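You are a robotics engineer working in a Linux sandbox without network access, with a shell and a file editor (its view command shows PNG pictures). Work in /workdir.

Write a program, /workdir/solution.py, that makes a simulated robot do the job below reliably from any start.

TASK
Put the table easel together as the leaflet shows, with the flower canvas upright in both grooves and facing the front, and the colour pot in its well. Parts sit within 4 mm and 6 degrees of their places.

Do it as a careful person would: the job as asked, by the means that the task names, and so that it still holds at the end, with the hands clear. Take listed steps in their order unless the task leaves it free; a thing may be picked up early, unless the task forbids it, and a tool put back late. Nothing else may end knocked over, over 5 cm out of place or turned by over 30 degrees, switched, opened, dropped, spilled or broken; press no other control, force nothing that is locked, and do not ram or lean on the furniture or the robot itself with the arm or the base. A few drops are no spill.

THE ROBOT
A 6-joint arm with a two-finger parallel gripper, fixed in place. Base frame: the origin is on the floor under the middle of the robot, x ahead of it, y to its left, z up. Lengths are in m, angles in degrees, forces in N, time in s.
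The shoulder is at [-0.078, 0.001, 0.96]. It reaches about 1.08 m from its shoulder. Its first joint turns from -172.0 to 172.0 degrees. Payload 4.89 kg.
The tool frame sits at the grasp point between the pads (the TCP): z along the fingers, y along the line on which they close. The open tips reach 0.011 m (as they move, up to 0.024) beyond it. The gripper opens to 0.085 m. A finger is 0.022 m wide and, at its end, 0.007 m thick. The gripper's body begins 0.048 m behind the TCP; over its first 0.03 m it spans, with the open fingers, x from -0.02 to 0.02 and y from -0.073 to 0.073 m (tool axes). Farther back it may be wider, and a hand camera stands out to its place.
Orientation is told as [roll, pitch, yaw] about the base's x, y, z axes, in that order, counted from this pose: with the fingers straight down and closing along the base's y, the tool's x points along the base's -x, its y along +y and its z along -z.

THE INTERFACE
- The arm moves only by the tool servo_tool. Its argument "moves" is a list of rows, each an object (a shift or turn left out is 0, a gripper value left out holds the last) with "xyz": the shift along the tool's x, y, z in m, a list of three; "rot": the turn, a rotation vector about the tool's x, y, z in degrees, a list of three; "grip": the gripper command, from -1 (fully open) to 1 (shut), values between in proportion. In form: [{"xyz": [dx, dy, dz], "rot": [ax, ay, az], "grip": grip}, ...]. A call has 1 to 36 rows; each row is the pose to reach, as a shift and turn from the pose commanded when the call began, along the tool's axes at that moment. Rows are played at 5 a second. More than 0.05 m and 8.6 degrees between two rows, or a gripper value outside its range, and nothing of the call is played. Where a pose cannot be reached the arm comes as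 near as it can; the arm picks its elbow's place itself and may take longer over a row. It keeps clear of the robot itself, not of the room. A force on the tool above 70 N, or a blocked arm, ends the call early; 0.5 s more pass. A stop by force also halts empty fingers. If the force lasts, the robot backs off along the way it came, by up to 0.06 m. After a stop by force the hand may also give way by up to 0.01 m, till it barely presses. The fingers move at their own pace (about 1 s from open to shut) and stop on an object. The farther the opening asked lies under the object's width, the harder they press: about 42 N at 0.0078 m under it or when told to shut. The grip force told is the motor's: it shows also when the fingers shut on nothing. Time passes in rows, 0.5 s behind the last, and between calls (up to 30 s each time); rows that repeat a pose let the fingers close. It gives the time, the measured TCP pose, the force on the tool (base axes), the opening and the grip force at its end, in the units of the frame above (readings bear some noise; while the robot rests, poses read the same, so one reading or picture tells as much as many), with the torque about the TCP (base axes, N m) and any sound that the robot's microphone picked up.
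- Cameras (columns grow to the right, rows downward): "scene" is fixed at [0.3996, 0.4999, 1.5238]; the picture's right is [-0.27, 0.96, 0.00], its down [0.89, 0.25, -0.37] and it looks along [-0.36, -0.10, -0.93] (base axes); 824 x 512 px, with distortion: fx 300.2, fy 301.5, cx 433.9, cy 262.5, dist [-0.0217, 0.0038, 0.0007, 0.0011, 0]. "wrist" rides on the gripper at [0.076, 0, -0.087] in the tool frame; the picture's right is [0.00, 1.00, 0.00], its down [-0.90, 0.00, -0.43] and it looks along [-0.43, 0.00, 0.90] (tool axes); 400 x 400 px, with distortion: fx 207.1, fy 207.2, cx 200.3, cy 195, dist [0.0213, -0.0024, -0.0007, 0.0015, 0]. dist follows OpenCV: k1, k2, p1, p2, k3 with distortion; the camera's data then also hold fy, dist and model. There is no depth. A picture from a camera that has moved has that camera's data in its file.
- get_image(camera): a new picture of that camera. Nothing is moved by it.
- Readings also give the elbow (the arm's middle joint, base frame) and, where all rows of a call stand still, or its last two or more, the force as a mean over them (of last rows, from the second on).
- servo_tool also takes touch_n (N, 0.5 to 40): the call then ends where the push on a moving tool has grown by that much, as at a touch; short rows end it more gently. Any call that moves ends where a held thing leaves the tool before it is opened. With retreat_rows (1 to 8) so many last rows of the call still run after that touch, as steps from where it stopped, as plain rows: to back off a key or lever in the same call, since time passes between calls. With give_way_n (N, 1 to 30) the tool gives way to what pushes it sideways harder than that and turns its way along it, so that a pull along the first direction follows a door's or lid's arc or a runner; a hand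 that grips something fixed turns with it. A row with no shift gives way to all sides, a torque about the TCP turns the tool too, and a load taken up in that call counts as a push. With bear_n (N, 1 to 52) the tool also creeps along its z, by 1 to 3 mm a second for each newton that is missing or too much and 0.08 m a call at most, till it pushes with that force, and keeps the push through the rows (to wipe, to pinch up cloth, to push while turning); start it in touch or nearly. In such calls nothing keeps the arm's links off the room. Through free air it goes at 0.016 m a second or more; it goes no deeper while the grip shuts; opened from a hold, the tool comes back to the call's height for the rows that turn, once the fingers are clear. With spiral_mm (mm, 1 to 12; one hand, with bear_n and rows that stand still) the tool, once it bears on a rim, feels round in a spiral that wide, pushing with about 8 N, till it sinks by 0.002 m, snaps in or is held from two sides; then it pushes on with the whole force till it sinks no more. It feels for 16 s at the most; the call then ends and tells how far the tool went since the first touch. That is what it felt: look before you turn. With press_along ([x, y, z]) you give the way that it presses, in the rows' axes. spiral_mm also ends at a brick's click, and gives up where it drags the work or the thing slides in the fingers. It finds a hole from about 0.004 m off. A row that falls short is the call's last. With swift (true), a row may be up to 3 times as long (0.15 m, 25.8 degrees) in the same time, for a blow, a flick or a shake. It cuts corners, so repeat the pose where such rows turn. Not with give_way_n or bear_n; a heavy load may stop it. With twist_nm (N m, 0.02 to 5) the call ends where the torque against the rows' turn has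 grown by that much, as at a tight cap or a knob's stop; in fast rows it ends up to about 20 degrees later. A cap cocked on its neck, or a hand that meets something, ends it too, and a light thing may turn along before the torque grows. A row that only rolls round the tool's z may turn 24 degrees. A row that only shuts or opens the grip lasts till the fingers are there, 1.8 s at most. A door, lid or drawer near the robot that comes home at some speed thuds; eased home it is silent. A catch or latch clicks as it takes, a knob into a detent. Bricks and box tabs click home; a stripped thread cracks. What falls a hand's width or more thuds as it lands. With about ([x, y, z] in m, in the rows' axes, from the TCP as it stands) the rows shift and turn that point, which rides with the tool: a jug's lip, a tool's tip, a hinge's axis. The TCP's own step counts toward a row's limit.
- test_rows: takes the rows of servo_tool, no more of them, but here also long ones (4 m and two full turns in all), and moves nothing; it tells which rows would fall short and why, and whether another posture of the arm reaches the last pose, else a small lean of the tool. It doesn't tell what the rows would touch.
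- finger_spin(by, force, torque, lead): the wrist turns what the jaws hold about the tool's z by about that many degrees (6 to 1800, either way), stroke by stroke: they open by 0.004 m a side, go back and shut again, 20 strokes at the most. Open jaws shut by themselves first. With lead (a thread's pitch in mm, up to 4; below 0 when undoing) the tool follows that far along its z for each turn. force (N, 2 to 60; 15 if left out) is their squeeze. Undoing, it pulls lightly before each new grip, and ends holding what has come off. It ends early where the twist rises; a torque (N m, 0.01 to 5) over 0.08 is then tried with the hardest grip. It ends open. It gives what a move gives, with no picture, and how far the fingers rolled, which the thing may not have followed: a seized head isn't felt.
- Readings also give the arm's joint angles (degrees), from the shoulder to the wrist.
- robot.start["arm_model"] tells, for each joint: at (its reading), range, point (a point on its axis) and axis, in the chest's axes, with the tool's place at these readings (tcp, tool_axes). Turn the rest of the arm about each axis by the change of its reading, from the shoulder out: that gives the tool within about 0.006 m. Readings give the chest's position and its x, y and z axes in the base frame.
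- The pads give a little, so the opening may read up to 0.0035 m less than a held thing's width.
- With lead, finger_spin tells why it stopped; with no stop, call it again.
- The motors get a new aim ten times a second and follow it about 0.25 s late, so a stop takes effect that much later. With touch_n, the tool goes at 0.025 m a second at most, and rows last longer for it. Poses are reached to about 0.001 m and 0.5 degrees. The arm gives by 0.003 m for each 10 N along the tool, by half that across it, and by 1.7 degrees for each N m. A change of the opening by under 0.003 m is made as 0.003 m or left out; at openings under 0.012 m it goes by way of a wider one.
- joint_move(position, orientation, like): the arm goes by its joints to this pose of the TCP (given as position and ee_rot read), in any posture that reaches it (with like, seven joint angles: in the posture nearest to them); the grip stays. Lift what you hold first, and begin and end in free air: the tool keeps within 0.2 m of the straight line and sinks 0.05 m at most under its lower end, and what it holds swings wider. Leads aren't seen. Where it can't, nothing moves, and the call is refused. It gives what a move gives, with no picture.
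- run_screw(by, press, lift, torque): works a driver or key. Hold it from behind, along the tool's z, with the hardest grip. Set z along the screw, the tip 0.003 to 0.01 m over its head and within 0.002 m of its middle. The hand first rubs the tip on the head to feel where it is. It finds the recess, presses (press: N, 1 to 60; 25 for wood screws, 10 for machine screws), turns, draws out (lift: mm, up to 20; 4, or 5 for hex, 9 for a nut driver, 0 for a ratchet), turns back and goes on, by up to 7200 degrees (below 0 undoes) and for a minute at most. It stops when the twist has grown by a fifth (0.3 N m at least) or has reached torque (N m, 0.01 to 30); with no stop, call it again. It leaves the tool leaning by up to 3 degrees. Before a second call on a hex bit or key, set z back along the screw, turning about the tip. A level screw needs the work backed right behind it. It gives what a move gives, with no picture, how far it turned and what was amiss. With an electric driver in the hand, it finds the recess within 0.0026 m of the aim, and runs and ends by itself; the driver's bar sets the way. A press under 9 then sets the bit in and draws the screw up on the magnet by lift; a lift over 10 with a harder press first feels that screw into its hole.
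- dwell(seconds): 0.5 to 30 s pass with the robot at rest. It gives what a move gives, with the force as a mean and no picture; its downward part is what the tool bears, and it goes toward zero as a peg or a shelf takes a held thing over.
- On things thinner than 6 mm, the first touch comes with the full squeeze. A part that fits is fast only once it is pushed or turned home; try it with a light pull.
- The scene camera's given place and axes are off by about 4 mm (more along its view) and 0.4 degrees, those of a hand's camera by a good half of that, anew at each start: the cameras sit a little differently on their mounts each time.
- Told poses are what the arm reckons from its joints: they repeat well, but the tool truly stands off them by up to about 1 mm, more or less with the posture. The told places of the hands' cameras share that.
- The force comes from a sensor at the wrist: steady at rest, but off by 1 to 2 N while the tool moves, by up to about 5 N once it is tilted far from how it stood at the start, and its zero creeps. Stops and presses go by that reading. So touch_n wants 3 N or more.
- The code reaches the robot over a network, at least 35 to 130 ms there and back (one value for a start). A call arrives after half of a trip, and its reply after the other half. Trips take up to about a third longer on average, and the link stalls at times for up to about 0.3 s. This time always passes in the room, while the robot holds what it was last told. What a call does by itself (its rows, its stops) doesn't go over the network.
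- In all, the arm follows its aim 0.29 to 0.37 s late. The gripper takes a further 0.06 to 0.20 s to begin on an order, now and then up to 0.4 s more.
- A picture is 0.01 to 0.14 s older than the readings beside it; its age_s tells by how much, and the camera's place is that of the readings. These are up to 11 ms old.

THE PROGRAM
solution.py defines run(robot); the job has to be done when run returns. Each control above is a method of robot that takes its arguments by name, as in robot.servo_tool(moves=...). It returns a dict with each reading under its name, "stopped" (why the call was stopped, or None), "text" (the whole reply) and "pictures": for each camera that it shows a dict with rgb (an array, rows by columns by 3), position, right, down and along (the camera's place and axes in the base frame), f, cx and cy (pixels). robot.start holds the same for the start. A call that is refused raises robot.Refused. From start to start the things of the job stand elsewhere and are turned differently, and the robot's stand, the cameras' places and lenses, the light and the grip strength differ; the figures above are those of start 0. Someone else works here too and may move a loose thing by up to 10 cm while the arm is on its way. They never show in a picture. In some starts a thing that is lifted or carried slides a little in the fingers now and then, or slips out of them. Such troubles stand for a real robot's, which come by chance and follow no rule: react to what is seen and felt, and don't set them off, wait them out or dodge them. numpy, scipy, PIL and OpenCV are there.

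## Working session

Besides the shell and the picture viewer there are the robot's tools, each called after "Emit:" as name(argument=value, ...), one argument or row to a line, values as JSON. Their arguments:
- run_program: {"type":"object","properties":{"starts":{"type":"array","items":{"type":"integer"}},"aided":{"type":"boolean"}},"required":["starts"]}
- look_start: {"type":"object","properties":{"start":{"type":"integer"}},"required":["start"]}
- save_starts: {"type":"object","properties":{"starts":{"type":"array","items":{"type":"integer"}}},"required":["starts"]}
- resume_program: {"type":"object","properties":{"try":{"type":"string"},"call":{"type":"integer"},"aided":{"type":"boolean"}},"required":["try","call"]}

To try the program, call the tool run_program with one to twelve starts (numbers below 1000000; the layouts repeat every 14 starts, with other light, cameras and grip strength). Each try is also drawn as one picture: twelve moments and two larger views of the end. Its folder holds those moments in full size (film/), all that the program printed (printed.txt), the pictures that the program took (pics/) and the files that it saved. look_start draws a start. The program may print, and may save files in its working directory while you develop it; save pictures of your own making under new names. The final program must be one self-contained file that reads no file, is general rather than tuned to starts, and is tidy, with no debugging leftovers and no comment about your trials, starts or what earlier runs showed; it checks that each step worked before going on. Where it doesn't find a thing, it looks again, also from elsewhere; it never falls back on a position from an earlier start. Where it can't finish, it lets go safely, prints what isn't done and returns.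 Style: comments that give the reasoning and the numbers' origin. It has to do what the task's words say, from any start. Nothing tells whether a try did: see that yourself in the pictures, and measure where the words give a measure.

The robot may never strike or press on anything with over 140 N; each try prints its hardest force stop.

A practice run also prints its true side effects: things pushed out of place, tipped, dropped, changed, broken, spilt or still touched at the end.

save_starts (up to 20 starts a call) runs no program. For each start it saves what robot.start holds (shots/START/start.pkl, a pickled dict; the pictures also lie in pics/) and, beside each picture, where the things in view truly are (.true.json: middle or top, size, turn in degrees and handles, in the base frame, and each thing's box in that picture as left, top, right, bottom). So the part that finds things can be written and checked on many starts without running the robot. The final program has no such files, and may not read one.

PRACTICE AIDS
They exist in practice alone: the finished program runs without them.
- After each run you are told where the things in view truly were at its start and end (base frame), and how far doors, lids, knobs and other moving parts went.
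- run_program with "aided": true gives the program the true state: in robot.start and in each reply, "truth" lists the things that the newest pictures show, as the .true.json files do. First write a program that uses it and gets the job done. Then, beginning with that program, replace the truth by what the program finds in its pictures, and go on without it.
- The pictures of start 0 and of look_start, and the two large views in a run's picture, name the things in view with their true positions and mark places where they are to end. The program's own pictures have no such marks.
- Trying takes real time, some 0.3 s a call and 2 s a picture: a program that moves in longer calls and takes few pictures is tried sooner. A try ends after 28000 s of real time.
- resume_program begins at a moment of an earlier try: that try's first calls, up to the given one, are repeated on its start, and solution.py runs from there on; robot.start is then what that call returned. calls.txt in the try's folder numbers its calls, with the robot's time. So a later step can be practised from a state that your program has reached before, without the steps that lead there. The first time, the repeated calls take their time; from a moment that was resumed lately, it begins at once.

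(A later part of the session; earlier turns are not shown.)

```bash
cd /workdir && ls && wc -l src/* && cat src/f_parts.py src/g_room.py src/h_plan.py
```

```text
build.py
pics
runs
shots
solution.py
src
start0
tmp
   215 src/a_geometry.py
    71 src/b_models.py
   154 src/c_vision.py
   136 src/d_fit.py
   144 src/e_arm.py
   117 src/f_parts.py
   181 src/g_room.py
   203 src/h_find.py
   154 src/h_plan.py
   218 src/i_look.py
   319 src/j_hand.py
   120 src/k_job.py
  2032 total


# ----------------------------------------------------------------------------
# The loose parts: how each is held and where it goes
# ----------------------------------------------------------------------------

# By how much the fingers may open beyond a part's width, the best first.
SPARE_TO_TAKE = (26 * MM, 12 * MM)
SPARE_TO_PUT = (14 * MM, 8 * MM)

# tool: the tool's pose in the part's frame; graze: how much deeper the tips go, though they may then touch the floor
Grasp = collections.namedtuple("Grasp", "cost tool width skew graze", defaults=(0, 0))


def pinches(width, spots, tilts, depths, flips=(0,), skews=(0,), asides=(0,), closing=np.eye(4), cost=0):
    """Grasps from the part's top that close along its y axis, unless `closing` turns them.

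    The hand tilts about the closing line. Its tips reach a depth past a spot, and lie aside of it (all in mm).
    A skewed hand leans across the closing line too: it reaches farther, but holds the part by its edges.
    The first of each list of choices is the best one.
    """
    grasps = []
    for (i, spot), (j, depth), (k, flip), tilt, skew, aside in itertools.product(
            enumerate(spots), enumerate(depths), enumerate(flips), tilts, skews, asides):
        # The pads, 22 mm wide, have to reach 3 mm past a round part's axis, or they squeeze the part out.
        if depth * abs(np.sin(np.radians(tilt))) + (11 - abs(aside)) * abs(np.cos(np.radians(tilt))) > 2.9:
            tool = (frame(np.array(spot) * MM) @ closing @ turn(X, skew) @ turn(Y, tilt) @ turn(Z, flip)
                    @ DOWN @ shift(aside * MM, 0, depth * MM - fingertip(width * MM)))
            worse = 0.7 * ((i + 1) // 2) + 0.8 * j + 0.3 * k + abs(skew) / 5 + abs(aside) / 7
            grasps.append(Grasp(cost + worse, tool, width * MM, skew))
    return grasps


@dataclasses.dataclass(eq=False)
class Part:
    name: str
    shape: Shape
    material: str
    rests: list       # which of its axes may point up while it lies loose, in the order of their use for mounting it
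    spins: int        # how many turns about its z look alike; 24 stands for a round part
    grasps: list
    seat: np.ndarray  # its place on the finished easel, in the foot's frame
    entry: float      # how far above the seat it first meets its holes, groove or well
    side: int = 0     # -1 or 1 for the left or the right post and its knob
    pose: np.ndarray = None  # as last seen; None while it is lost or in the hand
    seated: bool = False
    upset: bool = False      # it may have fallen, and may then lie any way

    def __post_init__(self):
        self.grasps = list(filter(self.fits_hand, self.grasps))

    def fits_hand(self, grasp):
        """Whether the grasp leaves room for the rest of the part, with the fingers open and nearly shut on it."""
        skin = apply(inverse(grasp.tool), self.shape.skin)
        return all(hand(min(grasp.width + spare, FULL_OPENING))[1].distance(skin).min() > 0.5 * MM
                   for spare in SPARE_TO_TAKE + (3 * MM,) * (not grasp.skew))

    @property
    def round(self):
        return self.spins > 2

    def symmetries(self):
        """The turns that leave the part as it was."""
        spins = [turn(Z, 360 * k / self.spins) for k in range(self.spins)]
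        return spins + [END_FOR_END @ spin for spin in spins if self.shape is POST]

    @property
    def coloured(self):
        """Points that show the material's colour. Of the pot only the lid does; its label is white."""
        core = self.shape.core
        return core[core[:, 2] > 24 * MM] if self.shape is POT else core

    def rank(self, pose):
        """Which of its rests the part is in at this pose; one past the last if it leans."""
        up = pose[2, :3]
        up = np.array([np.hypot(*up[:2]), 0, up[2]]) if self.round else up
        return next((k for k, rest in enumerate(self.rests) if angle(up, rest) < 10), len(self.rests))


def make_kit():
    """The loose parts in the leaflet's order."""
    leans, any_tilt, skews = range(-45, 46, 15), range(-165, 181, 15), (0, 12, -12, 18, -18, 26, -26)
    # For a part that has toppled: from its underside, or from any side with the fingers on its top and its underside.
    both, inverted, all_round, flatwise = (0, 180), (135, 180, -135), range(-135, 181, 45), turn(X, 90)

    def post(name, side):
        grasps = pinches(12, [(0, 0, 148)], range(-120, 121, 15), (16, 8, 3, -2, -5))
        return Part(name, POST, "beech", [X], 24, grasps, shift(side * PITCH, 0, 6 * MM), 30 * MM, side)

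    def knob(name, side):
        grasps = pinches(24, [(0, 0, 10)], any_tilt, (7.5, 6, 4, 1), asides=(0, 5, -5))
        return Part(name, KNOB, "red", [Z, X, -Z], 24, grasps, shift(side * PITCH, 0, 162 * MM), 14 * MM, side)

    def along(height):
        return [(x, 0, height) for x in (0, 18, -18, 36, -36, 50, -50)]

    # Spanned from its tray's edge to its back, the ledge hangs level. By its well it is held off its centre of mass.
    # By its rails or its ends it can only be moved about the board, as the camera would come down on a post.
    ends = [(77, 0, 7), (-77, 0, 7)]
    # The tray's edge is 5 mm high, and a pad climbs over it unless it gets well over 3 mm of that.
    grasps = ([grasp._replace(graze=2 * MM) for grasp in pinches(76, [(0, -24, 8)], [0], [6], both)]
              + pinches(76, [(0, -24, 0)], inverted, (11, 7), both)
              + pinches(40, [(0, -40.5, 9)], [0], [3], both, closing=turn(Z, -90), cost=12)
              + pinches(28, along(14)[3:], leans, (6, 3, 0), both, skews, cost=3)
              + pinches(28, ends, all_round, (5, -3), both, cost=9)
              + pinches(14, ends, all_round, (6, 0, -6), both, closing=flatwise, cost=9))
    ledge = Part("ledge", LEDGE, "walnut", [Z, X, -X, -Z, -Y], 1, grasps, shift(z=36 * MM), 140 * MM)
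    canvas = Part("canvas", CANVAS, "canvas", [Z], 1, pinches(12, along(74), leans, (14, 6), both),
                  shift(z=50 * MM), 6 * MM)
    grasps = (pinches(28, along(12), leans, (9, 6, 3), skews=skews) + pinches(28, along(6), inverted, (6, 3))
              + pinches(20, along(10), all_round, (6, 3), both, closing=flatwise))
    bar = Part("clamp bar", BAR, "walnut", [Z, X, -X, -Z, Y, -Y], 2, grasps, shift(z=134 * MM), 36 * MM)
    pot = Part("colour pot", POT, "pot", [Z, X, -Z], 24, pinches(31, [(0, 0, 20)], any_tilt, (6, 4, 1)),
               ledge.seat @ frame(WELL), 7.5 * MM)
    return [post("right post", 1), post("left post", -1), ledge, canvas, bar,
            knob("right knob", 1), knob("left knob", -1), pot]


# ----------------------------------------------------------------------------
# What stands where, and how the hand gets round it
# ----------------------------------------------------------------------------

TRAVEL_MARGIN = 18 * MM  # kept free round the hand and its load on the way, as the arm rounds corners
FLOOR_MARGIN = 1.5 * MM  # fingertips may come this near to the board or the table
LINK_RADIUS = 55 * MM    # the wrist's housings and the forearm


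class Room:
    def __init__(self, arm):
        self.arm = arm
        self.board = None
        self.fixtures = {}  # shape: pose
        self.foot = Part("foot", FOOT, "beech", [Z], 1, [], np.eye(4), 0)
        self.parts = make_kit()
        self.load = None  # what the hand carries: (shape, pose in the tool frame)

    def set_board(self, board):
        self.board = board
        self.fixtures = {POST_STAND: board @ POST_STAND_ON_BOARD, CANVAS_STAND: board @ CANVAS_STAND_ON_BOARD}

    def part(self, shape, side=0):
        return next(part for part in self.parts if part.shape is shape and part.side == side)

    def place(self, part):
        """Where the part belongs on the finished easel."""
        return self.foot.pose @ part.seat

    def move_easel(self, pose):
        """Puts the foot at this pose, with all that sits on it."""
        move = pose @ inverse(self.foot.pose)
        for part in [self.foot] + [part for part in self.parts if part.seated]:
            part.pose = move @ part.pose

    def post_top(self, side):
        return apply(self.part(POST, side).pose, POST_LENGTH * Z)

    def correction(self, part, pose):
        """The least move that takes the part from this pose to its place."""
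        place, step = self.place(part), 1e-3 if part.round else 360 / part.spins
        return place @ turn(Z, step * round(heading(inverse(place) @ pose) / step)) @ inverse(pose)

    def misfit(self, part):
        """How far a part is off its place, as a share of the 4 mm and 6 degrees that the task allows."""
        move, middle = self.correction(part, part.pose), apply(part.pose, part.shape.middle)
        turned = np.degrees(np.linalg.norm(untwist(move)[3:]))
        return max(np.linalg.norm(apply(move, middle) - middle) / (4 * MM), turned / 6)

    def entered(self, part, pose):
        """Whether the part would be in its seat or on the way in at this pose."""
        move, middle = self.correction(part, pose), apply(pose, part.shape.middle)
        way = apply(move, middle) - middle
        return (np.hypot(*way[:2]) < 8 * MM and -way[2] < part.entry - 1 * MM
                and np.linalg.norm(untwist(move)[3:]) < np.radians(15))

    @contextlib.contextmanager
    def built_up_to(self, part):
        """The room as it will be when this part's turn has come."""
        earlier = {other: other.pose for other in self.parts[:self.parts.index(part)] if not other.seated}
        for other in earlier:
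            other.pose = self.place(other)
        try:
            yield
        finally:
            for other, pose in earlier.items():
                other.pose = pose

    def things(self, *without):
        """The fixtures and the parts whose places are known, as (shape, pose)."""
        parts = [part for part in [self.foot] + self.parts if part.pose is not None and part not in without]
        return [(BACKGROUND, self.board), *self.fixtures.items()] + [(part.shape, part.pose) for part in parts]

    def over_table(self, points):
        """Which points lie over the stretch of the table on which a part may be."""
        local = apply(inverse(self.board), points)
        return (BACKGROUND.distance(local) > -10 * MM) & (local[..., 1] > TABLE.boxes[0, 1, 0])

    def floor_gap(self, points):
        local = apply(inverse(self.board), points)
        return np.minimum(BOARD.distance(local), TABLE.distance(local)).min()

    def gap(self, points, *without):
        """The least distance from the points to anything but the floor, up to 0.1 m."""
        least = 0.1
        for shape, pose in self.things(*without):
            local = apply(inverse(pose), points)
            local = local[((local - shape.middle) ** 2).sum(1) < (shape.radius + max(least, 0)) ** 2]
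            if len(local):
                least = min(least, shape.distance(local).min())
        return least

    def in_sight(self, eye, points, *without):
        """The share of the points that nothing hides from the eye."""
        hidden = [shape.hides(apply(inverse(pose), points), apply(inverse(pose), eye), -0.7 * MM)
                  for shape, pose in self.things(*without)]
        return 1 - np.any(hidden, axis=0).mean()

    def reachable(self, tool):
        """The posture for this tool pose, if there is one that keeps the wrist off everything."""
        posture = self.arm.posture(tool)
        if posture is None or min(self.gap(posture.links), self.floor_gap(posture.links)) < LINK_RADIUS + 10 * MM:
            return None
        return posture

    def body(self, tool, opening=None):
        """Points all over the hand and its load."""
        points = hand(opening or self.arm.gap)[1].skin
        if self.load is not None:
            points = np.vstack([points, apply(self.load[1], self.load[0].skin)])
        return apply(tool, points)

    def clearance(self, tool, opening=None):
        points = self.body(tool, opening)
        return min(self.gap(points), self.floor_gap(points))

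    def raised(self, tool, height):
        """The tool lifted to the height, and drawn in toward the shoulder as far as the reach demands."""
        if height <= tool[2, 3]:
            return tool
        inward = unit((self.arm.shoulder - tool[:3, 3]) * [1, 1, 0])
        for pull in np.arange(0, 0.16, 0.01):
            lifted = frame((height - tool[2, 3]) * Z + pull * inward) @ tool
            if self.arm.posture(lifted):
                return lifted
        return shift(z=height - tool[2, 3]) @ tool

    def route(self, start, end, lowest=None, tight=1 * MM):
        """Rows from start to end over the lowest arch that is free, or None.

        The straight way down to the end needs only the tight margin, as does the way up from the start.
        """
        postures = [self.arm.posture(start), self.arm.posture(end)]
        # The wrist can't roll right round, which decides the way that the hand turns.
        yaw_change = None if None in postures else np.diff([p.base - p.roll for p in postures])[0]
        near_start = min(1 * MM, self.clearance(start) - 1 * MM)
        step = 30 * MM if self.load else 45 * MM
        lowest = lowest or min(start[2, 3], end[2, 3])
        for height in np.arange(lowest, self.board[2, 3] + 0.48, 0.02):
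            up, over = self.raised(start, height), self.raised(end, height)
            middle = between(up, over, step, 7.5, yaw_change)
            short = apart(start, end) < 40 * MM and len(middle) < 4
            margin = min([TRAVEL_MARGIN] + [self.clearance(tool) for tool in (start, end) if short])
            legs = [(middle, margin - 2 * MM)]
            legs = [(between(start, up, step, 7.5), near_start)] * (up is not start) + legs
            legs += [(between(over, end, step, 7.5), tight)] * (over is not end)
            # An arm that starts in an awkward posture is allowed the rows that lead out of it.
            postured = itertools.dropwhile(lambda tool: not (postures[0] or self.arm.posture(tool)),
                                           (tool for rows, _ in legs for tool in rows))
            if all(map(self.reachable, postured)) and all(self.clearance(tool) >= margin
                                                          for rows, margin in legs for tool in rows):
                # A repeated row at each corner lets the lagging arm catch up.
                return [tool for rows, _ in legs for tool in rows + rows[-1:]]
        return None

    def travel(self, tool, **options):
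        # On longer ways the load passes over a thing as tall as the pot, should someone have put one there.
        here = self.arm.aim
        sag = here[2, 3] - self.body(here)[:, 2].min()
        lowest = max(min(here[2, 3], tool[2, 3]), self.board[2, 3] + 50 * MM + sag)
        rows = self.route(here, tool, lowest if apart(here, tool) > 60 * MM else None)
        if rows is None:
            raise Trouble("found no free way for the hand")
        stopped = self.arm.play(rows, **options)
        if stopped:
            raise Trouble(stopped)

    def viewpoints(self, target, distance, yaw, slant):
        """Free tool poses that show the target just beyond the fingertips, those most like the wish first.

        The yaw is the bearing of the view.
        """
        # The part of the picture that the fingers leave free lies 13 degrees off the tool's axis.
        spot = self.arm.mount[:3, 3] + turn(Y, -13)[:3, 2] * distance
        changes = itertools.product(range(-180, 180, 15), (-15, 0, 15, 30, 45), (0, 0.05, 0.1))
        for swing, tilt, back in sorted(changes, key=lambda c: abs(c[0]) / 3 + abs(c[1] - slant) + 400 * c[2]):
            tool = frame(target) @ turn(Z, yaw + swing) @ turn(Y, -tilt) @ DOWN @ frame(-spot - back * Z)
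            if self.reachable(tool) and self.clearance(tool, FULL_OPENING) > TRAVEL_MARGIN + 10 * MM:
                yield tool


# ----------------------------------------------------------------------------
# Choosing grasps
# ----------------------------------------------------------------------------

MAX_LEAN = 50        # degrees; further over, the hand's body comes too near the table
STANDOFF = 55 * MM   # the fingers come in and leave along their own axis for this far

Hold = collections.namedtuple("Hold", "cost grasp tool opening")
Transfer = collections.namedtuple("Transfer", "cost take put")


class Planner:
    def __init__(self, room):
        self.room = room

    def leeway(self, part, tool, grasp, opening, rise):
        """The hand's least clearance while it comes in open, and while it carries the part `rise` upward."""
        room, least = self.room, np.inf
        stations = [(tool @ shift(z=-back), opening) for back in np.linspace(0, STANDOFF, 4)]
        stations += [(shift(z=up) @ stations[-1][0], opening) for up in (0.03, 0.06, 0.09) if lean(tool) > 5]
        stations += [(shift(z=up) @ tool, grasp.width) for up in np.linspace(0, rise, 2 + int(rise / 0.03))]
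        for station, width in stations:
            points = apply(station, hand(width)[1].skin)
            if room.floor_gap(points) < FLOOR_MARGIN or not room.reachable(station):
                return 0.0
            least = min(least, room.gap(points, part))
            if least < 1 * MM:
                break
        return least

    def hold(self, part, grasp, pose, rise, spare, limit=np.inf, symmetries=None):
        """The best way to have the hand in this grasp with the part at this pose, or None."""
        options = []
        for symmetry in symmetries or part.symmetries:
            tool = pose @ symmetry @ grasp.tool
            # Only a fallen part is worth having one finger much lower than the other.
            posture = lean(tool) < MAX_LEAN and (abs(tool[2, 1]) < 0.45 or part.upset) and self.room.arm.posture(tool)
            if posture:
                # Upright is best, with the tips level, the wrist's roll near its middle and the elbow well bent.
                cost = ((lean(tool) / 25) ** 2 + 8 * abs(tool[2, 1]) + (posture.roll / 150) ** 2
                        + 2 * ramp(posture.elbow, 35, 14))
                options += [(cost + 0.7 * k, tool, min(grasp.width + extra, FULL_OPENING))
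                            for k, extra in enumerate(spare)]
        best = None
        for cost, tool, opening in sorted(options, key=lambda option: option[0]):
            if cost >= limit:
                break
            leeway = self.leeway(part, tool, grasp, opening, rise)
            # The camera has to see how the part sits in the fingers.
            sight = self.room.in_sight(apply(tool, self.room.arm.mount[:3, 3]), apply(pose, part.shape.core), part)
            cost += 5 * ramp(leeway, 7 * MM, 1 * MM) + 15 * ramp(sight, 0.7, 0.3)
            if leeway >= 1 * MM and cost < limit:
                best, limit = Hold(cost, grasp, tool, opening), cost
        return best

    def take(self, part, grasp, pose, limit=np.inf):
        return self.hold(part, grasp, pose, 40 * MM, SPARE_TO_TAKE, limit)

    def put(self, part, grasp, pose, rise, limit=np.inf):
        return self.hold(part, grasp, pose, rise + 15 * MM, SPARE_TO_PUT, limit)

    def direct(self, part, start, limit=np.inf):
        """The best transfer from the start straight to the part's seat, once its turn has come, or None."""
        best, seat = None, self.room.place(part)

        def least_cost(grasp):
            return grasp.cost + (lean(seat @ grasp.tool) / 25) ** 2

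        with self.room.built_up_to(part):
            for grasp in sorted(part.grasps, key=least_cost):
                hopeful = not grasp.skew and lean(seat @ grasp.tool) < MAX_LEAN and least_cost(grasp) < limit
                take = hopeful and self.take(part, grasp, start, limit - least_cost(grasp))
                put = take and self.put(part, grasp, seat, part.entry, limit - grasp.cost - take.cost)
                if put:
                    limit = grasp.cost + take.cost + put.cost
                    best = Transfer(limit, take, put)
        return best

    def press(self, part):
        """A tool pose in which the shut fingertips, or their lower edge, rest on the knob's top once it is home."""
        top = frame(np.r_[self.room.post_top(part.side)[:2], self.room.place(part)[2, 3] + KNOB_HEIGHT])
        for tilt, edge in ((0, 0), (15, 10 * MM), (30, 10 * MM)):
            hold = self.hold(part, Grasp(0, turn(Y, tilt) @ DOWN @ shift(edge, 0, -fingertip(0)), 0), top, 0.03, [0])
            if hold:
                return hold.tool
        raise Trouble(f"the {part.name}'s top is out of reach")

    def squaring(self, part):
        """A hold on a knob that sits on its post, with the fingers closing the way that it leans, or None."""
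        top = self.room.post_top(part.side)
        leaning = apply(part.pose, part.shape.middle) - top
        upright = frame(np.r_[top[:2], part.pose[2, 3]]) @ turn(Z, np.degrees(np.arctan2(-leaning[0], leaning[1])))
        spins = [turn(Z, half + off) for half in (0, 180) for off in (0, 15, -15)]
        holds = (self.hold(part, grasp, upright, 0, SPARE_TO_TAKE, symmetries=spins)
                 for grasp in sorted(part.grasps, key=lambda grasp: grasp.cost + lean(grasp.tool) / 25))
        return next(filter(None, holds), None)

    def regrip(self, part):
        """The best hold for easing a part that sits on the easel to its place, or None."""
        best, limit, move = None, np.inf, self.room.correction(part, part.pose)
        for grasp in part.grasps:
            hold = not grasp.skew and self.hold(part, grasp, part.pose, 0, SPARE_TO_PUT, limit - grasp.cost)
            if hold and self.leeway(part, move @ hold.tool, grasp, hold.opening, 0) >= 1 * MM:
                best, limit = hold, grasp.cost + hold.cost
        return best

    def free_places(self, part, rest, near):
        """For each spot in the board's front half, the poses in which the part could rest there with room round it."""
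        room, shape = self.room, part.shape
        spots = [room.board @ shift(x, y) for x in np.arange(-0.25, 0.26, 0.05) for y in (-0.05, -0.09, -0.01)]
        wish = 0.8 * near + 0.2 * room.arm.shoulder  # a short way off, toward the robot
        for spot in sorted(spots, key=lambda spot: np.hypot(*(spot[:3, 3] - wish)[:2])):
            poses = [spot @ shift(z=3 * MM) @ turn(Z, yaw) @ shape.resting(rest)
                     for yaw in ([0] if part.round and rest[2] else range(0, 360, 30))]
            yield [pose for pose in poses if room.gap(apply(pose, shape.skin), part) > 25 * MM
                   and (np.abs(apply(inverse(room.board) @ pose, shape.corners)[:, :2]) < (0.32, 0.14)).all()]

    def parkings(self, part, takes, rests):
        """For one rest and free spot after another, the transfers that leave the part there, the best first."""
        for rest in rests if takes else ():
            for poses in self.free_places(part, rest, takes[0].tool[:3, 3]):
                transfers = []
                for pose in poses:
                    best, limit = None, np.inf
                    for take in takes:
                        put = self.put(part, take.grasp, pose, 0, limit - take.grasp.cost - take.cost)
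                        if put:
                            limit = take.grasp.cost + take.cost + put.cost
                            best = Transfer(limit, take, put)
                    transfers += [best] * bool(best)
                if transfers:
                    yield sorted(transfers, key=lambda transfer: transfer.cost)

    def stopover(self, part):
        """A transfer to a place from which a second grasp gets the part to its seat, else to a better rest, or None."""
        takes = [take for grasp in part.grasps if (take := self.take(part, grasp, part.pose))]
        takes.sort(key=lambda take: take.grasp.cost + take.cost)
        for rest in part.rests:
            for firsts in itertools.islice(self.parkings(part, takes, [rest]), 6):
                best, limit = None, np.inf
                for first in firsts:
                    second = self.direct(part, first.put.tool @ inverse(first.put.grasp.tool), limit - first.cost)
                    if second:
                        best, limit = first, first.cost + second.cost
                if best:
                    return best
        return next(self.parkings(part, takes, part.rests[:part.rank(part.pose)]), [None])[0]

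    def refuge(self, part, take):
        """Where to leave a held part that would not go to its seat: on a free spot, else where it came from."""
        parkings = next(self.parkings(part, [take], part.rests[:1]), None)
        return parkings[0].put.tool if parkings else take.tool
```

```bash
cd /workdir && cat src/j_hand.py src/k_job.py
```

```text
# ----------------------------------------------------------------------------
# Taking, fitting and letting go
# ----------------------------------------------------------------------------

HOVER = 9 * MM   # above the first contact; from there on the part is lowered by feel
FINE = 0.8 * MM  # the arm stops 0.3 s late; with rows this short that adds 3 N to a touch
COARSE = 4 * MM
TOUCH = 3.5      # N; a knob that is pushed on a rim with 8 N tips in the fingers
# A knob's fit takes 14 N or more. Arm and fingers give 0.5 mm a newton: these overtravels press with 30 and 38 N.
OVERTRAVELS = (15 * MM, 19 * MM)
# Sideways offsets to try when a part lands on a rim. The holes catch what is within 1.1 mm of their middle.
POKES = sorted((np.array([i + j % 2 / 2, j * 0.87, 0]) * 1.6 * MM for i in range(-3, 3) for j in range(-2, 3)),
               key=np.linalg.norm)[:19]
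SLIDE_REACH = 20  # px; how far a held part's edges are followed

Outline = collections.namedtuple("Outline", "offsets weight edges")


class Handler:
    def __init__(self, arm, room, lookout):
        self.arm, self.room, self.lookout = arm, room, lookout
        self.held = None     # the part in the fingers
        self.taken = None    # the hold that it was taken with
        self.outline = None  # how it looked between the fingers when it was last measured there
        self.slid = False    # whether it has slid since it was taken

    @property
    def in_hand(self):
        return self.room.load[1]

    def carried(self):
        """The held part's pose in the room."""
        return self.arm.tool @ self.in_hand

    def gripping(self):
        return self.held is not None and self.arm.gap > self.taken.grasp.width - 5 * MM

    def last_look(self, part):
        """Makes sure that nobody has moved the part since it was measured, and returns the shot."""
        finder, shot = self.lookout.finder, self.arm.shoot()
        if not part.seated and finder.showing(part, part.pose, [shot]):
            if finder.judge(part, part.pose, [shot], spread(1, 1)).score < 0.75 * CONVINCING:
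                raise Trouble(f"the {part.name} is no longer where it was")
        return shot

    def grasp(self, part, hold, shots=()):
        """Takes hold of the part. With the shots that it was measured in, it is measured anew on the way in."""
        arm, room, tool = self.arm, self.room, hold.tool
        arm.grip(hold.opening)
        room.travel(tool @ shift(z=-STANDOFF))
        if shots:
            pose = self.lookout.finder.confirm(part, part.pose, shots + [self.last_look(part)]).pose
            mended = pose @ inverse(part.pose) @ tool
            if apart(mended, tool) > 6 * MM or np.abs(mended - tool)[:3, :3].max() > 0.15:  # more than was planned for
                raise Trouble(f"the {part.name} does not lie as it seemed to")
            tool, part.pose = mended, pose
            arm.glide(tool @ shift(z=-STANDOFF), COARSE)
        part.upset = True  # till it has been set down again
        if arm.creep(tool @ shift(z=hold.grasp.graze), 5) and apart(arm.tool, tool) > 2 * MM:
            raise Trouble(f"the fingers met something on their way to the {part.name}")
        self.last_look(part)
        arm.grip(0)
        # In a sound grip the opening reads within 0.5 mm of the width, or 2 mm less with a pad on the ledge's well.
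        # A skewed hand spans the part's edges.
        if not -2.6 * MM < arm.gap - hold.grasp.width < (7 if hold.grasp.skew else 2.5) * MM:
            arm.grip(hold.opening)
            raise Trouble(f"the fingers did not get the {part.name}")
        # Closing centres the part between the pads, but does not make up for where the hand fell short.
        room.load = (part.shape, frame(apply(inverse(arm.tool), tool[:3, 3]) * [1, 0, 1]) @ inverse(hold.grasp.tool))
        self.held, self.taken, self.slid, part.pose = part, hold._replace(tool=arm.tool), False, None

    def shoot_load(self):
        """A shot of the held part, placed in the tool frame."""
        shot = self.arm.shoot()
        note("truth", err(self.held.shape, shot.tool @ self.in_hand))
        shot.camera, shot.tool, shot.gap = self.arm.mount, np.eye(4), self.taken.grasp.width
        return shot

    def pads(self):
        """The middle of the pads' grip in the tool frame, its z turned about the closing line to point down."""
        down = -self.arm.tool[2, :3]
        return shift(z=fingertip(self.taken.grasp.width) - 8 * MM) @ turn(Y, np.degrees(np.arctan2(down[0], down[2])))

    def measure_load(self, shot, guess, doubt):
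        """Fits the held part, and notes where each of its edges lies in the picture and how clear it is."""
        part = self.held
        sighting = self.lookout.finder.judge(part, guess, [shot], doubt, self.pads(), in_front=True)
        if sighting.score < 0.6 * CONVINCING:
            raise Trouble(f"the {part.name} does not sit in the fingers as it should")
        self.room.load = (part.shape, sighting.pose)
        note("truth2", err(part.shape, self.carried()))
        offsets, clearness = Edges(shot, part.shape, sighting.pose, [], 2).nearest()
        edges = Edges(shot, part.shape, sighting.pose, [], SLIDE_REACH)
        edges.weight *= clearness
        self.outline = Outline(offsets[:, None], edges.weight / edges.support(offsets[:, None]), edges)

    def pick_up(self, part, hold, shots):
        """Grasps the part, measures it between the fingers while it still stands, and lifts it."""
        self.grasp(part, hold, shots)
        # One view tells distance only to 2 mm, so the picture may mend the planned grasp by little.
        aside = 0.3 + abs(self.arm.gap - hold.grasp.width) / MM / 2
        doubt = spread((0.5, aside, 0.5), (0.3 + abs(hold.grasp.skew), 0.5, 0.5))
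        self.measure_load(self.shoot_load(), self.in_hand, doubt)
        self.lift()
        self.check_hold()

    def lift(self):
        """Straight up, till the load is out of whatever it stood in."""
        arm, room = self.arm, self.room
        rise = 25 * MM
        while rise < 0.18 and room.reachable(shift(z=rise + 10 * MM) @ arm.aim):
            if room.gap(apply(shift(z=rise) @ self.carried(), self.held.shape.skin)) > 10 * MM:
                break
            rise += 10 * MM
        if arm.creep(shift(z=rise) @ arm.aim, 10):
            raise Trouble(f"the {self.held.name} did not come up")

    def check_hold(self):
        """Finds out whether the part has slid in the fingers, and if so, how it sits now."""
        part, outline = self.held, self.outline
        if not self.gripping():
            raise Trouble(f"the {part.name} slipped out of the fingers")
        shot = self.shoot_load()
        edges = Edges(shot, part.shape, self.in_hand, [], SLIDE_REACH)
        edges.weight = outline.weight
        # Flat pads leave the part free only to slide between them and to swing about the closing line.
        # It slides downward, which is another way in the hand if the hand has tilted since the part was taken.
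        pads, tilted = self.pads(), np.linalg.norm(self.arm.tool[2, :3] - self.taken.tool[2, :3])
        doubt = spread((1 + 4 * tilted, 0.3, 6), (0.7 + abs(self.taken.grasp.skew) / 2, 5, 0.7))

        def likeness_after(steps):
            shifts = outline.offsets + outline.edges.jacobian(pads) @ steps.T
            return edges.support(shifts) - 0.01 * ((steps / doubt) ** 2).sum(1)

        slide = best_trial(likeness_after, doubt)
        still, slid = likeness_after(np.array([np.zeros(6), slide]))
        note("hold", "SLID" * int(slid > still + 0.1 or still < 0.45), "%.2f px" % (slid - still), "still %.2f" % still, slide * ([1000] * 3 + [57.3] * 3))
        # A new background alone makes a difference of up to 0.06, a slide of 2 mm mostly one of 0.2 or more.
        if slid > still + 0.1 or still < 0.45:
            guess = pads @ twist(slide) @ inverse(pads) @ self.in_hand
            self.measure_load(shot, guess, doubt * (0.4 if slid > 0.6 else 1))
            self.slid = True

    def release(self, opening):
        """Opens the fingers and draws them back."""
        self.held.pose = self.carried()
        self.arm.grip(max(opening, self.arm.gap + 6 * MM))
        self.held, self.room.load = None, None
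        self.back_off()

    def back_off(self):
        self.arm.creep(self.arm.aim @ shift(z=-STANDOFF), 15, 5 * MM)

    def set_down(self, put):
        """Stands the held part on the board, away from its seat."""
        arm, part, spot = self.arm, self.held, put.tool @ inverse(put.grasp.tool)
        self.room.travel(shift(z=25 * MM) @ spot @ inverse(self.in_hand))
        self.check_hold()
        tool = spot @ inverse(self.in_hand)
        rows = between(arm.aim, shift(z=5 * MM) @ tool, COARSE, 1)
        if not arm.play(rows + between(rows[-1], shift(z=-15 * MM) @ tool, FINE, 1), touch_n=TOUCH):
            raise Trouble(f"the {part.name} did not come down on the board")
        self.release(put.opening)
        part.upset = part.rank(part.pose) > 0  # in any other rest it may roll or topple

    def target(self, part):
        """The part's seat, going by the parts that it rests on as they were measured."""
        room, place = self.room, self.room.place(part)
        if part.shape is POT:
            return frame(apply(room.part(LEDGE).pose, WELL), place[:3, :3])
        if part.shape in (CANVAS, BAR):
            # The canvas has to line up with the ledge's groove, and the bar's groove with the canvas's top.
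            under, top = (room.part(LEDGE), 17 * MM) if part.shape is CANVAS else (room.part(CANVAS), 87 * MM)
            offset = inverse(place) @ under.pose @ shift(z=top)
            return place @ shift(y=offset[1, 3]) @ turn(Z, heading(offset))
        return place

    def way_in(self, part):
        """The part's poses, close together, from the hover to a little below its seat."""
        seat, top = self.target(part), self.room.post_top

        def above(height):
            return shift(z=height) @ seat

        # The posts rock in their sockets: their tops are met where they are, and then drawn upright.
        if part.shape in (LEDGE, BAR):
            # Held askew, the part catches the tops one after the other, however far apart they are.
            askew = turn(Z, np.degrees(np.arctan2(*(top(1) - top(-1))[1::-1]))) @ turn(Y, 2.5)
            drop, mouth = 2 * PITCH * np.sin(np.radians(2.5)), part.shape.rims[0, 2]

            def over(side, depth):
                return frame(top(side) - depth * Z) @ askew @ shift(-side * PITCH, 0, -mouth)

            legs = [(over(1, -HOVER), FINE), (over(1, 4 * MM), FINE), (over(-1, 4 * MM - drop), FINE),
                    (over(-1, 3 * MM), FINE), (above(part.entry - 22 * MM), 2 * MM), (above(10 * MM), COARSE)]
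        elif part.shape is KNOB:
            legs = [(frame(top(part.side) + height * Z, seat[:3, :3]), FINE) for height in (HOVER, -5 * MM)]
            legs.append((above(5 * MM), FINE))
        else:
            legs = [(above(part.entry + HOVER), FINE), (above(max(part.entry - 4 * MM, 6 * MM)), FINE),
                    (above(5 * MM), 2 * MM)]
        legs.append((above(-8 * MM), FINE))
        return [legs[0][0]] + [pose for (a, _), (b, step) in zip(legs, legs[1:]) for pose in line(a, b, step)]

    def spin(self, part, put):
        """Which of the part's look-alike turns the planned hold has it in."""
        return turn(Z, heading(inverse(self.room.place(part)) @ put.tool @ inverse(put.grasp.tool)))

    def carry(self, part, put):
        """Takes the held part to the hover above its seat."""
        hover = self.way_in(part)[0] @ self.spin(part, put)
        self.room.travel(shift(z=10 * MM) @ hover @ inverse(self.in_hand))
        self.check_hold()
        self.arm.creep(hover @ inverse(self.in_hand), TOUCH, 2 * MM)

    def insert(self, part, put):
        """Lowers the held part into its seat by feel. Where it lands on a rim, it tries a little to the side."""
        arm = self.arm
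        way = [pose @ self.spin(part, put) for pose in self.way_in(part)]

        def descend(poke, touch):
            """Returns how far above its seat the part came to rest."""
            level = self.carried()[2, 3]
            rows = [frame(poke) @ pose @ inverse(self.in_hand) for pose in way if pose[2, 3] < level + FINE / 2]
            if rows:
                arm.play(between(arm.aim, rows[0], FINE, 1) + rows[1:], touch_n=touch)
            if not self.gripping():
                raise Trouble(f"the {part.name} slipped out of the fingers")
            note("poke", poke * 1000, "height", (self.carried()[2, 3] - self.target(part)[2, 3]) * 1000, arm.force)
            return self.carried()[2, 3] - self.target(part)[2, 3]

        # How far below the rim a part must get to count as in. A knob goes on freely for only 4 mm and then sticks.
        depth = {KNOB: 2.2 * MM, POST: 18 * MM}.get(part.shape, part.entry - 3 * MM)
        across = self.room.foot.pose[:3, 1]
        pokes = [y * MM * across for y in (0, 1, -1, 2, -2, 3, -3)] if part.shape is CANVAS else list(POKES)
        rim, landings = part.entry, []
        if self.slid and part.shape is KNOB:
            # The picture tells the slide to 2 mm only, so the post's top is gauged by a touch beside the hole.
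            rim = descend(4 * MM * arm.tool[:3, 1], TOUCH)
            arm.glide(shift(z=5 * MM) @ arm.aim)
        while pokes:
            poke = pokes.pop(0)
            height = descend(poke, TOUCH)
            if height < -6 * MM:
                raise Trouble(f"the {part.name} met nothing at its seat")
            if height < rim - depth:
                if part.shape is KNOB:
                    descend(poke, 7)
                self.release(put.opening)
                part.seated = True
                return
            if height - 1 * MM > rim:
                # The part hangs lower in the fingers than it seemed, so an earlier landing may have been the seat.
                rim = height - 1 * MM
                pokes = [earlier for level, earlier in landings if level < rim - depth][:1] + pokes
            landings.append((height, poke))
            # Far enough up to leave the groove or the well, in case the part was in it after all.
            arm.glide(shift(z=(5 * MM if part.shape in (LEDGE, BAR) else max(rim - height, 0) + 8 * MM)) @ arm.aim)
            self.check_hold()
        raise Trouble(f"the {part.name} would not go into its seat")

    def press_home(self, home):
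        """Presses a knob down from its top, as it would slide in the fingers before it is home."""
        arm = self.arm
        arm.grip(0)
        self.room.travel(shift(z=22 * MM) @ home)
        for overtravel in OVERTRAVELS + (None,):
            touched = arm.creep(shift(z=-5 * MM) @ home, TOUCH, 1.5 * MM)
            height = arm.tool[2, 3] - home[2, 3]
            note("pressed", height * 1000, touched)
            if not touched or height < 2 * MM or overtravel is None:
                break
            # The arm sags outward under the load. Coming back along the same line takes the knob back with it.
            bottom = shift(z=-overtravel) @ home
            arm.play(between(arm.aim, bottom, 2 * MM, 1) + [bottom] * 3
                     + between(bottom, shift(z=height + 2 * MM) @ home, COARSE, 1), touch_n=40)
        arm.glide(shift(z=35 * MM) @ home, 10 * MM)

    def square_up(self, hold):
        """Shuts the flat pads on a cocked knob, which sets it upright on its post."""
        self.arm.grip(hold.opening)
        self.room.travel(hold.tool @ shift(z=-STANDOFF))
        if not self.arm.creep(hold.tool, 5):
            self.arm.grip(0)
            self.arm.grip(hold.opening)
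        self.back_off()

    def straighten(self, part, hold):
        """Grips a part that sits off its place on the easel, and eases it there."""
        move = self.room.correction(part, part.pose)
        self.grasp(part, hold)
        self.arm.creep(move @ hold.tool, 6, FINE)
        self.release(hold.opening)

    def bring_down(self, refuge):
        """Takes a part that may sit anyhow in the fingers over the refuge, and lowers it till it rests on something."""
        arm, room = self.arm, self.room
        with contextlib.suppress(Trouble):
            self.lift()
            room.travel(shift(z=(55 if self.held.shape is POST else 30) * MM) @ refuge, touch_n=6)
        height = room.body(arm.aim)[:, 2].min() - room.board[2, 3]
        arm.creep(shift(z=-height - 20 * MM) @ arm.aim, TOUCH, 1.2 * MM)

    def laden(self):
        """Whether the part is still in the fingers in any way; one that has slid may hang by some other edge."""
        if self.held is not None:
            self.arm.grip(0)
        return self.held is not None and self.arm.gap > 3 * MM

    def let_go(self):
        """Empties the hand and draws it clear."""
        if self.laden():
            self.release(self.taken.opening)
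        else:
            self.held, self.room.load = None, None
            if self.room.clearance(self.arm.aim) < TRAVEL_MARGIN:
                self.back_off()


# ----------------------------------------------------------------------------
# The job
# ----------------------------------------------------------------------------

MOUNTINGS = 6    # attempts at each part
STOPOVERS = 4    # in one attempt; a part that lies upside down takes two
CORRECTIONS = 2  # for each part that sits off its place
GOOD_FIT = 0.65  # of the task's tolerance; the rest is kept for what the measuring may be off by


class Job:
    def __init__(self, robot):
        self.arm = Arm(robot)
        self.room = Room(self.arm)
        self.lookout = Lookout(self.arm, self.room)
        self.planner = Planner(self.room)
        self.handler = Handler(self.arm, self.room, self.lookout)

    def mount(self, part):
        """Takes the part to its seat, by way of free spots on the board if one grasp can't do it."""
        handler = self.handler
        for _ in range(STOPOVERS + 1):
            shots = self.lookout.locate(part)
            if part.shape is CANVAS:
                self.lookout.face_canvas(shots)
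            if self.room.entered(part, part.pose):
                part.seated = True
                self.correct(part)  # what has merely fallen in may not be home
                return
            transfer = self.planner.direct(part, part.pose)
            if transfer:
                note("direct", transfer.cost, lean(transfer.take.tool), lean(transfer.put.tool))
                handler.pick_up(part, transfer.take, shots)
                handler.carry(part, transfer.put)
                handler.insert(part, transfer.put)
                if part.shape is KNOB:
                    handler.press_home(self.planner.press(part))
                return
            transfer = self.planner.stopover(part)
            if transfer is None:
                break
            note("stopover", transfer.cost, lean(transfer.take.tool), lean(transfer.put.tool), transfer.take.grasp.skew)
            handler.pick_up(part, transfer.take, shots)
            handler.set_down(transfer.put)
        raise Trouble(f"no grasp gets the {part.name} to its seat")

    def correct(self, part):
        if part.shape is KNOB and part.pose[2, 3] - self.room.place(part)[2, 3] > 2 * MM:
            hold = self.planner.squaring(part)  # pressing would only jam a knob that sits cocked
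            if hold:
                self.handler.square_up(hold)
            self.handler.press_home(self.planner.press(part))
            return
        hold = self.planner.regrip(part)
        if hold is None:
            raise Trouble(f"the {part.name} sits off its place, where the fingers can't get at it")
        self.handler.straighten(part, hold)

    def steps(self):
        """What to do next, as (action, part): the leaflet's order, with each part put right before the next."""
        room, tried = self.room, collections.Counter()
        while True:
            todo = [(self.correct, part) if part.seated else (self.mount, part) for part in room.parts
                    if not part.seated or (room.misfit(part) > GOOD_FIT and tried[self.correct, part] < CORRECTIONS)]
            if not todo or tried[todo[0]] == MOUNTINGS:
                return
            tried[todo[0]] += 1
            yield todo[0]

    def attempt(self, action, *arguments):
        """The action's result; after trouble None, with the hand empty and clear."""
        try:
            return action(*arguments)
        except Trouble as trouble:
            print(f"Trouble: {trouble}.")
        handler = self.handler
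        # What is on its way in is let go there. Hanging askew, it would pull the posts out with it.
        if handler.laden() and not self.room.entered(handler.held, handler.carried()):
            handler.bring_down(self.planner.refuge(handler.held, handler.taken))
        handler.let_go()
        return None

    def assemble(self):
        """Does the job as far as it goes, and returns the last shots of the easel."""
        self.lookout.take_stock()
        for action, part in self.steps():
            note("=====", action.__name__, part.name, part.side)
            self.attempt(action, part)
            if part.pose is None:  # if it has fallen on the easel unseen, it spoils the measuring
                self.attempt(self.lookout.locate, part)
            shots = self.attempt(self.lookout.inspect) or self.lookout.inspect()
        return shots

    def shortfalls(self, shots):
        """What the last look at the easel shows to be undone."""
        room = self.room
        missing = [part.name for part in room.parts if not part.seated]
        if missing:
            yield f"the easel lacks its {', '.join(missing)}"
        for part in room.parts:
            if part.seated and room.misfit(part) > 1:
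                yield f"the {part.name} sits off its place"
        canvas = room.part(CANVAS)
        if canvas.seated and shots and self.lookout.finder.painted(canvas.pose, shots) < PAINTED:
            yield "the flowers don't face the front"

    def run(self):
        shots = []
        try:
            shots = self.assemble()
        except Trouble as trouble:
            print(f"Giving up: {trouble}.")
        undone = list(self.shortfalls(shots))
        print(f"Not done: {'; '.join(undone)}." if undone else "The easel is together.")


def run(robot):
    Job(robot).run()
```

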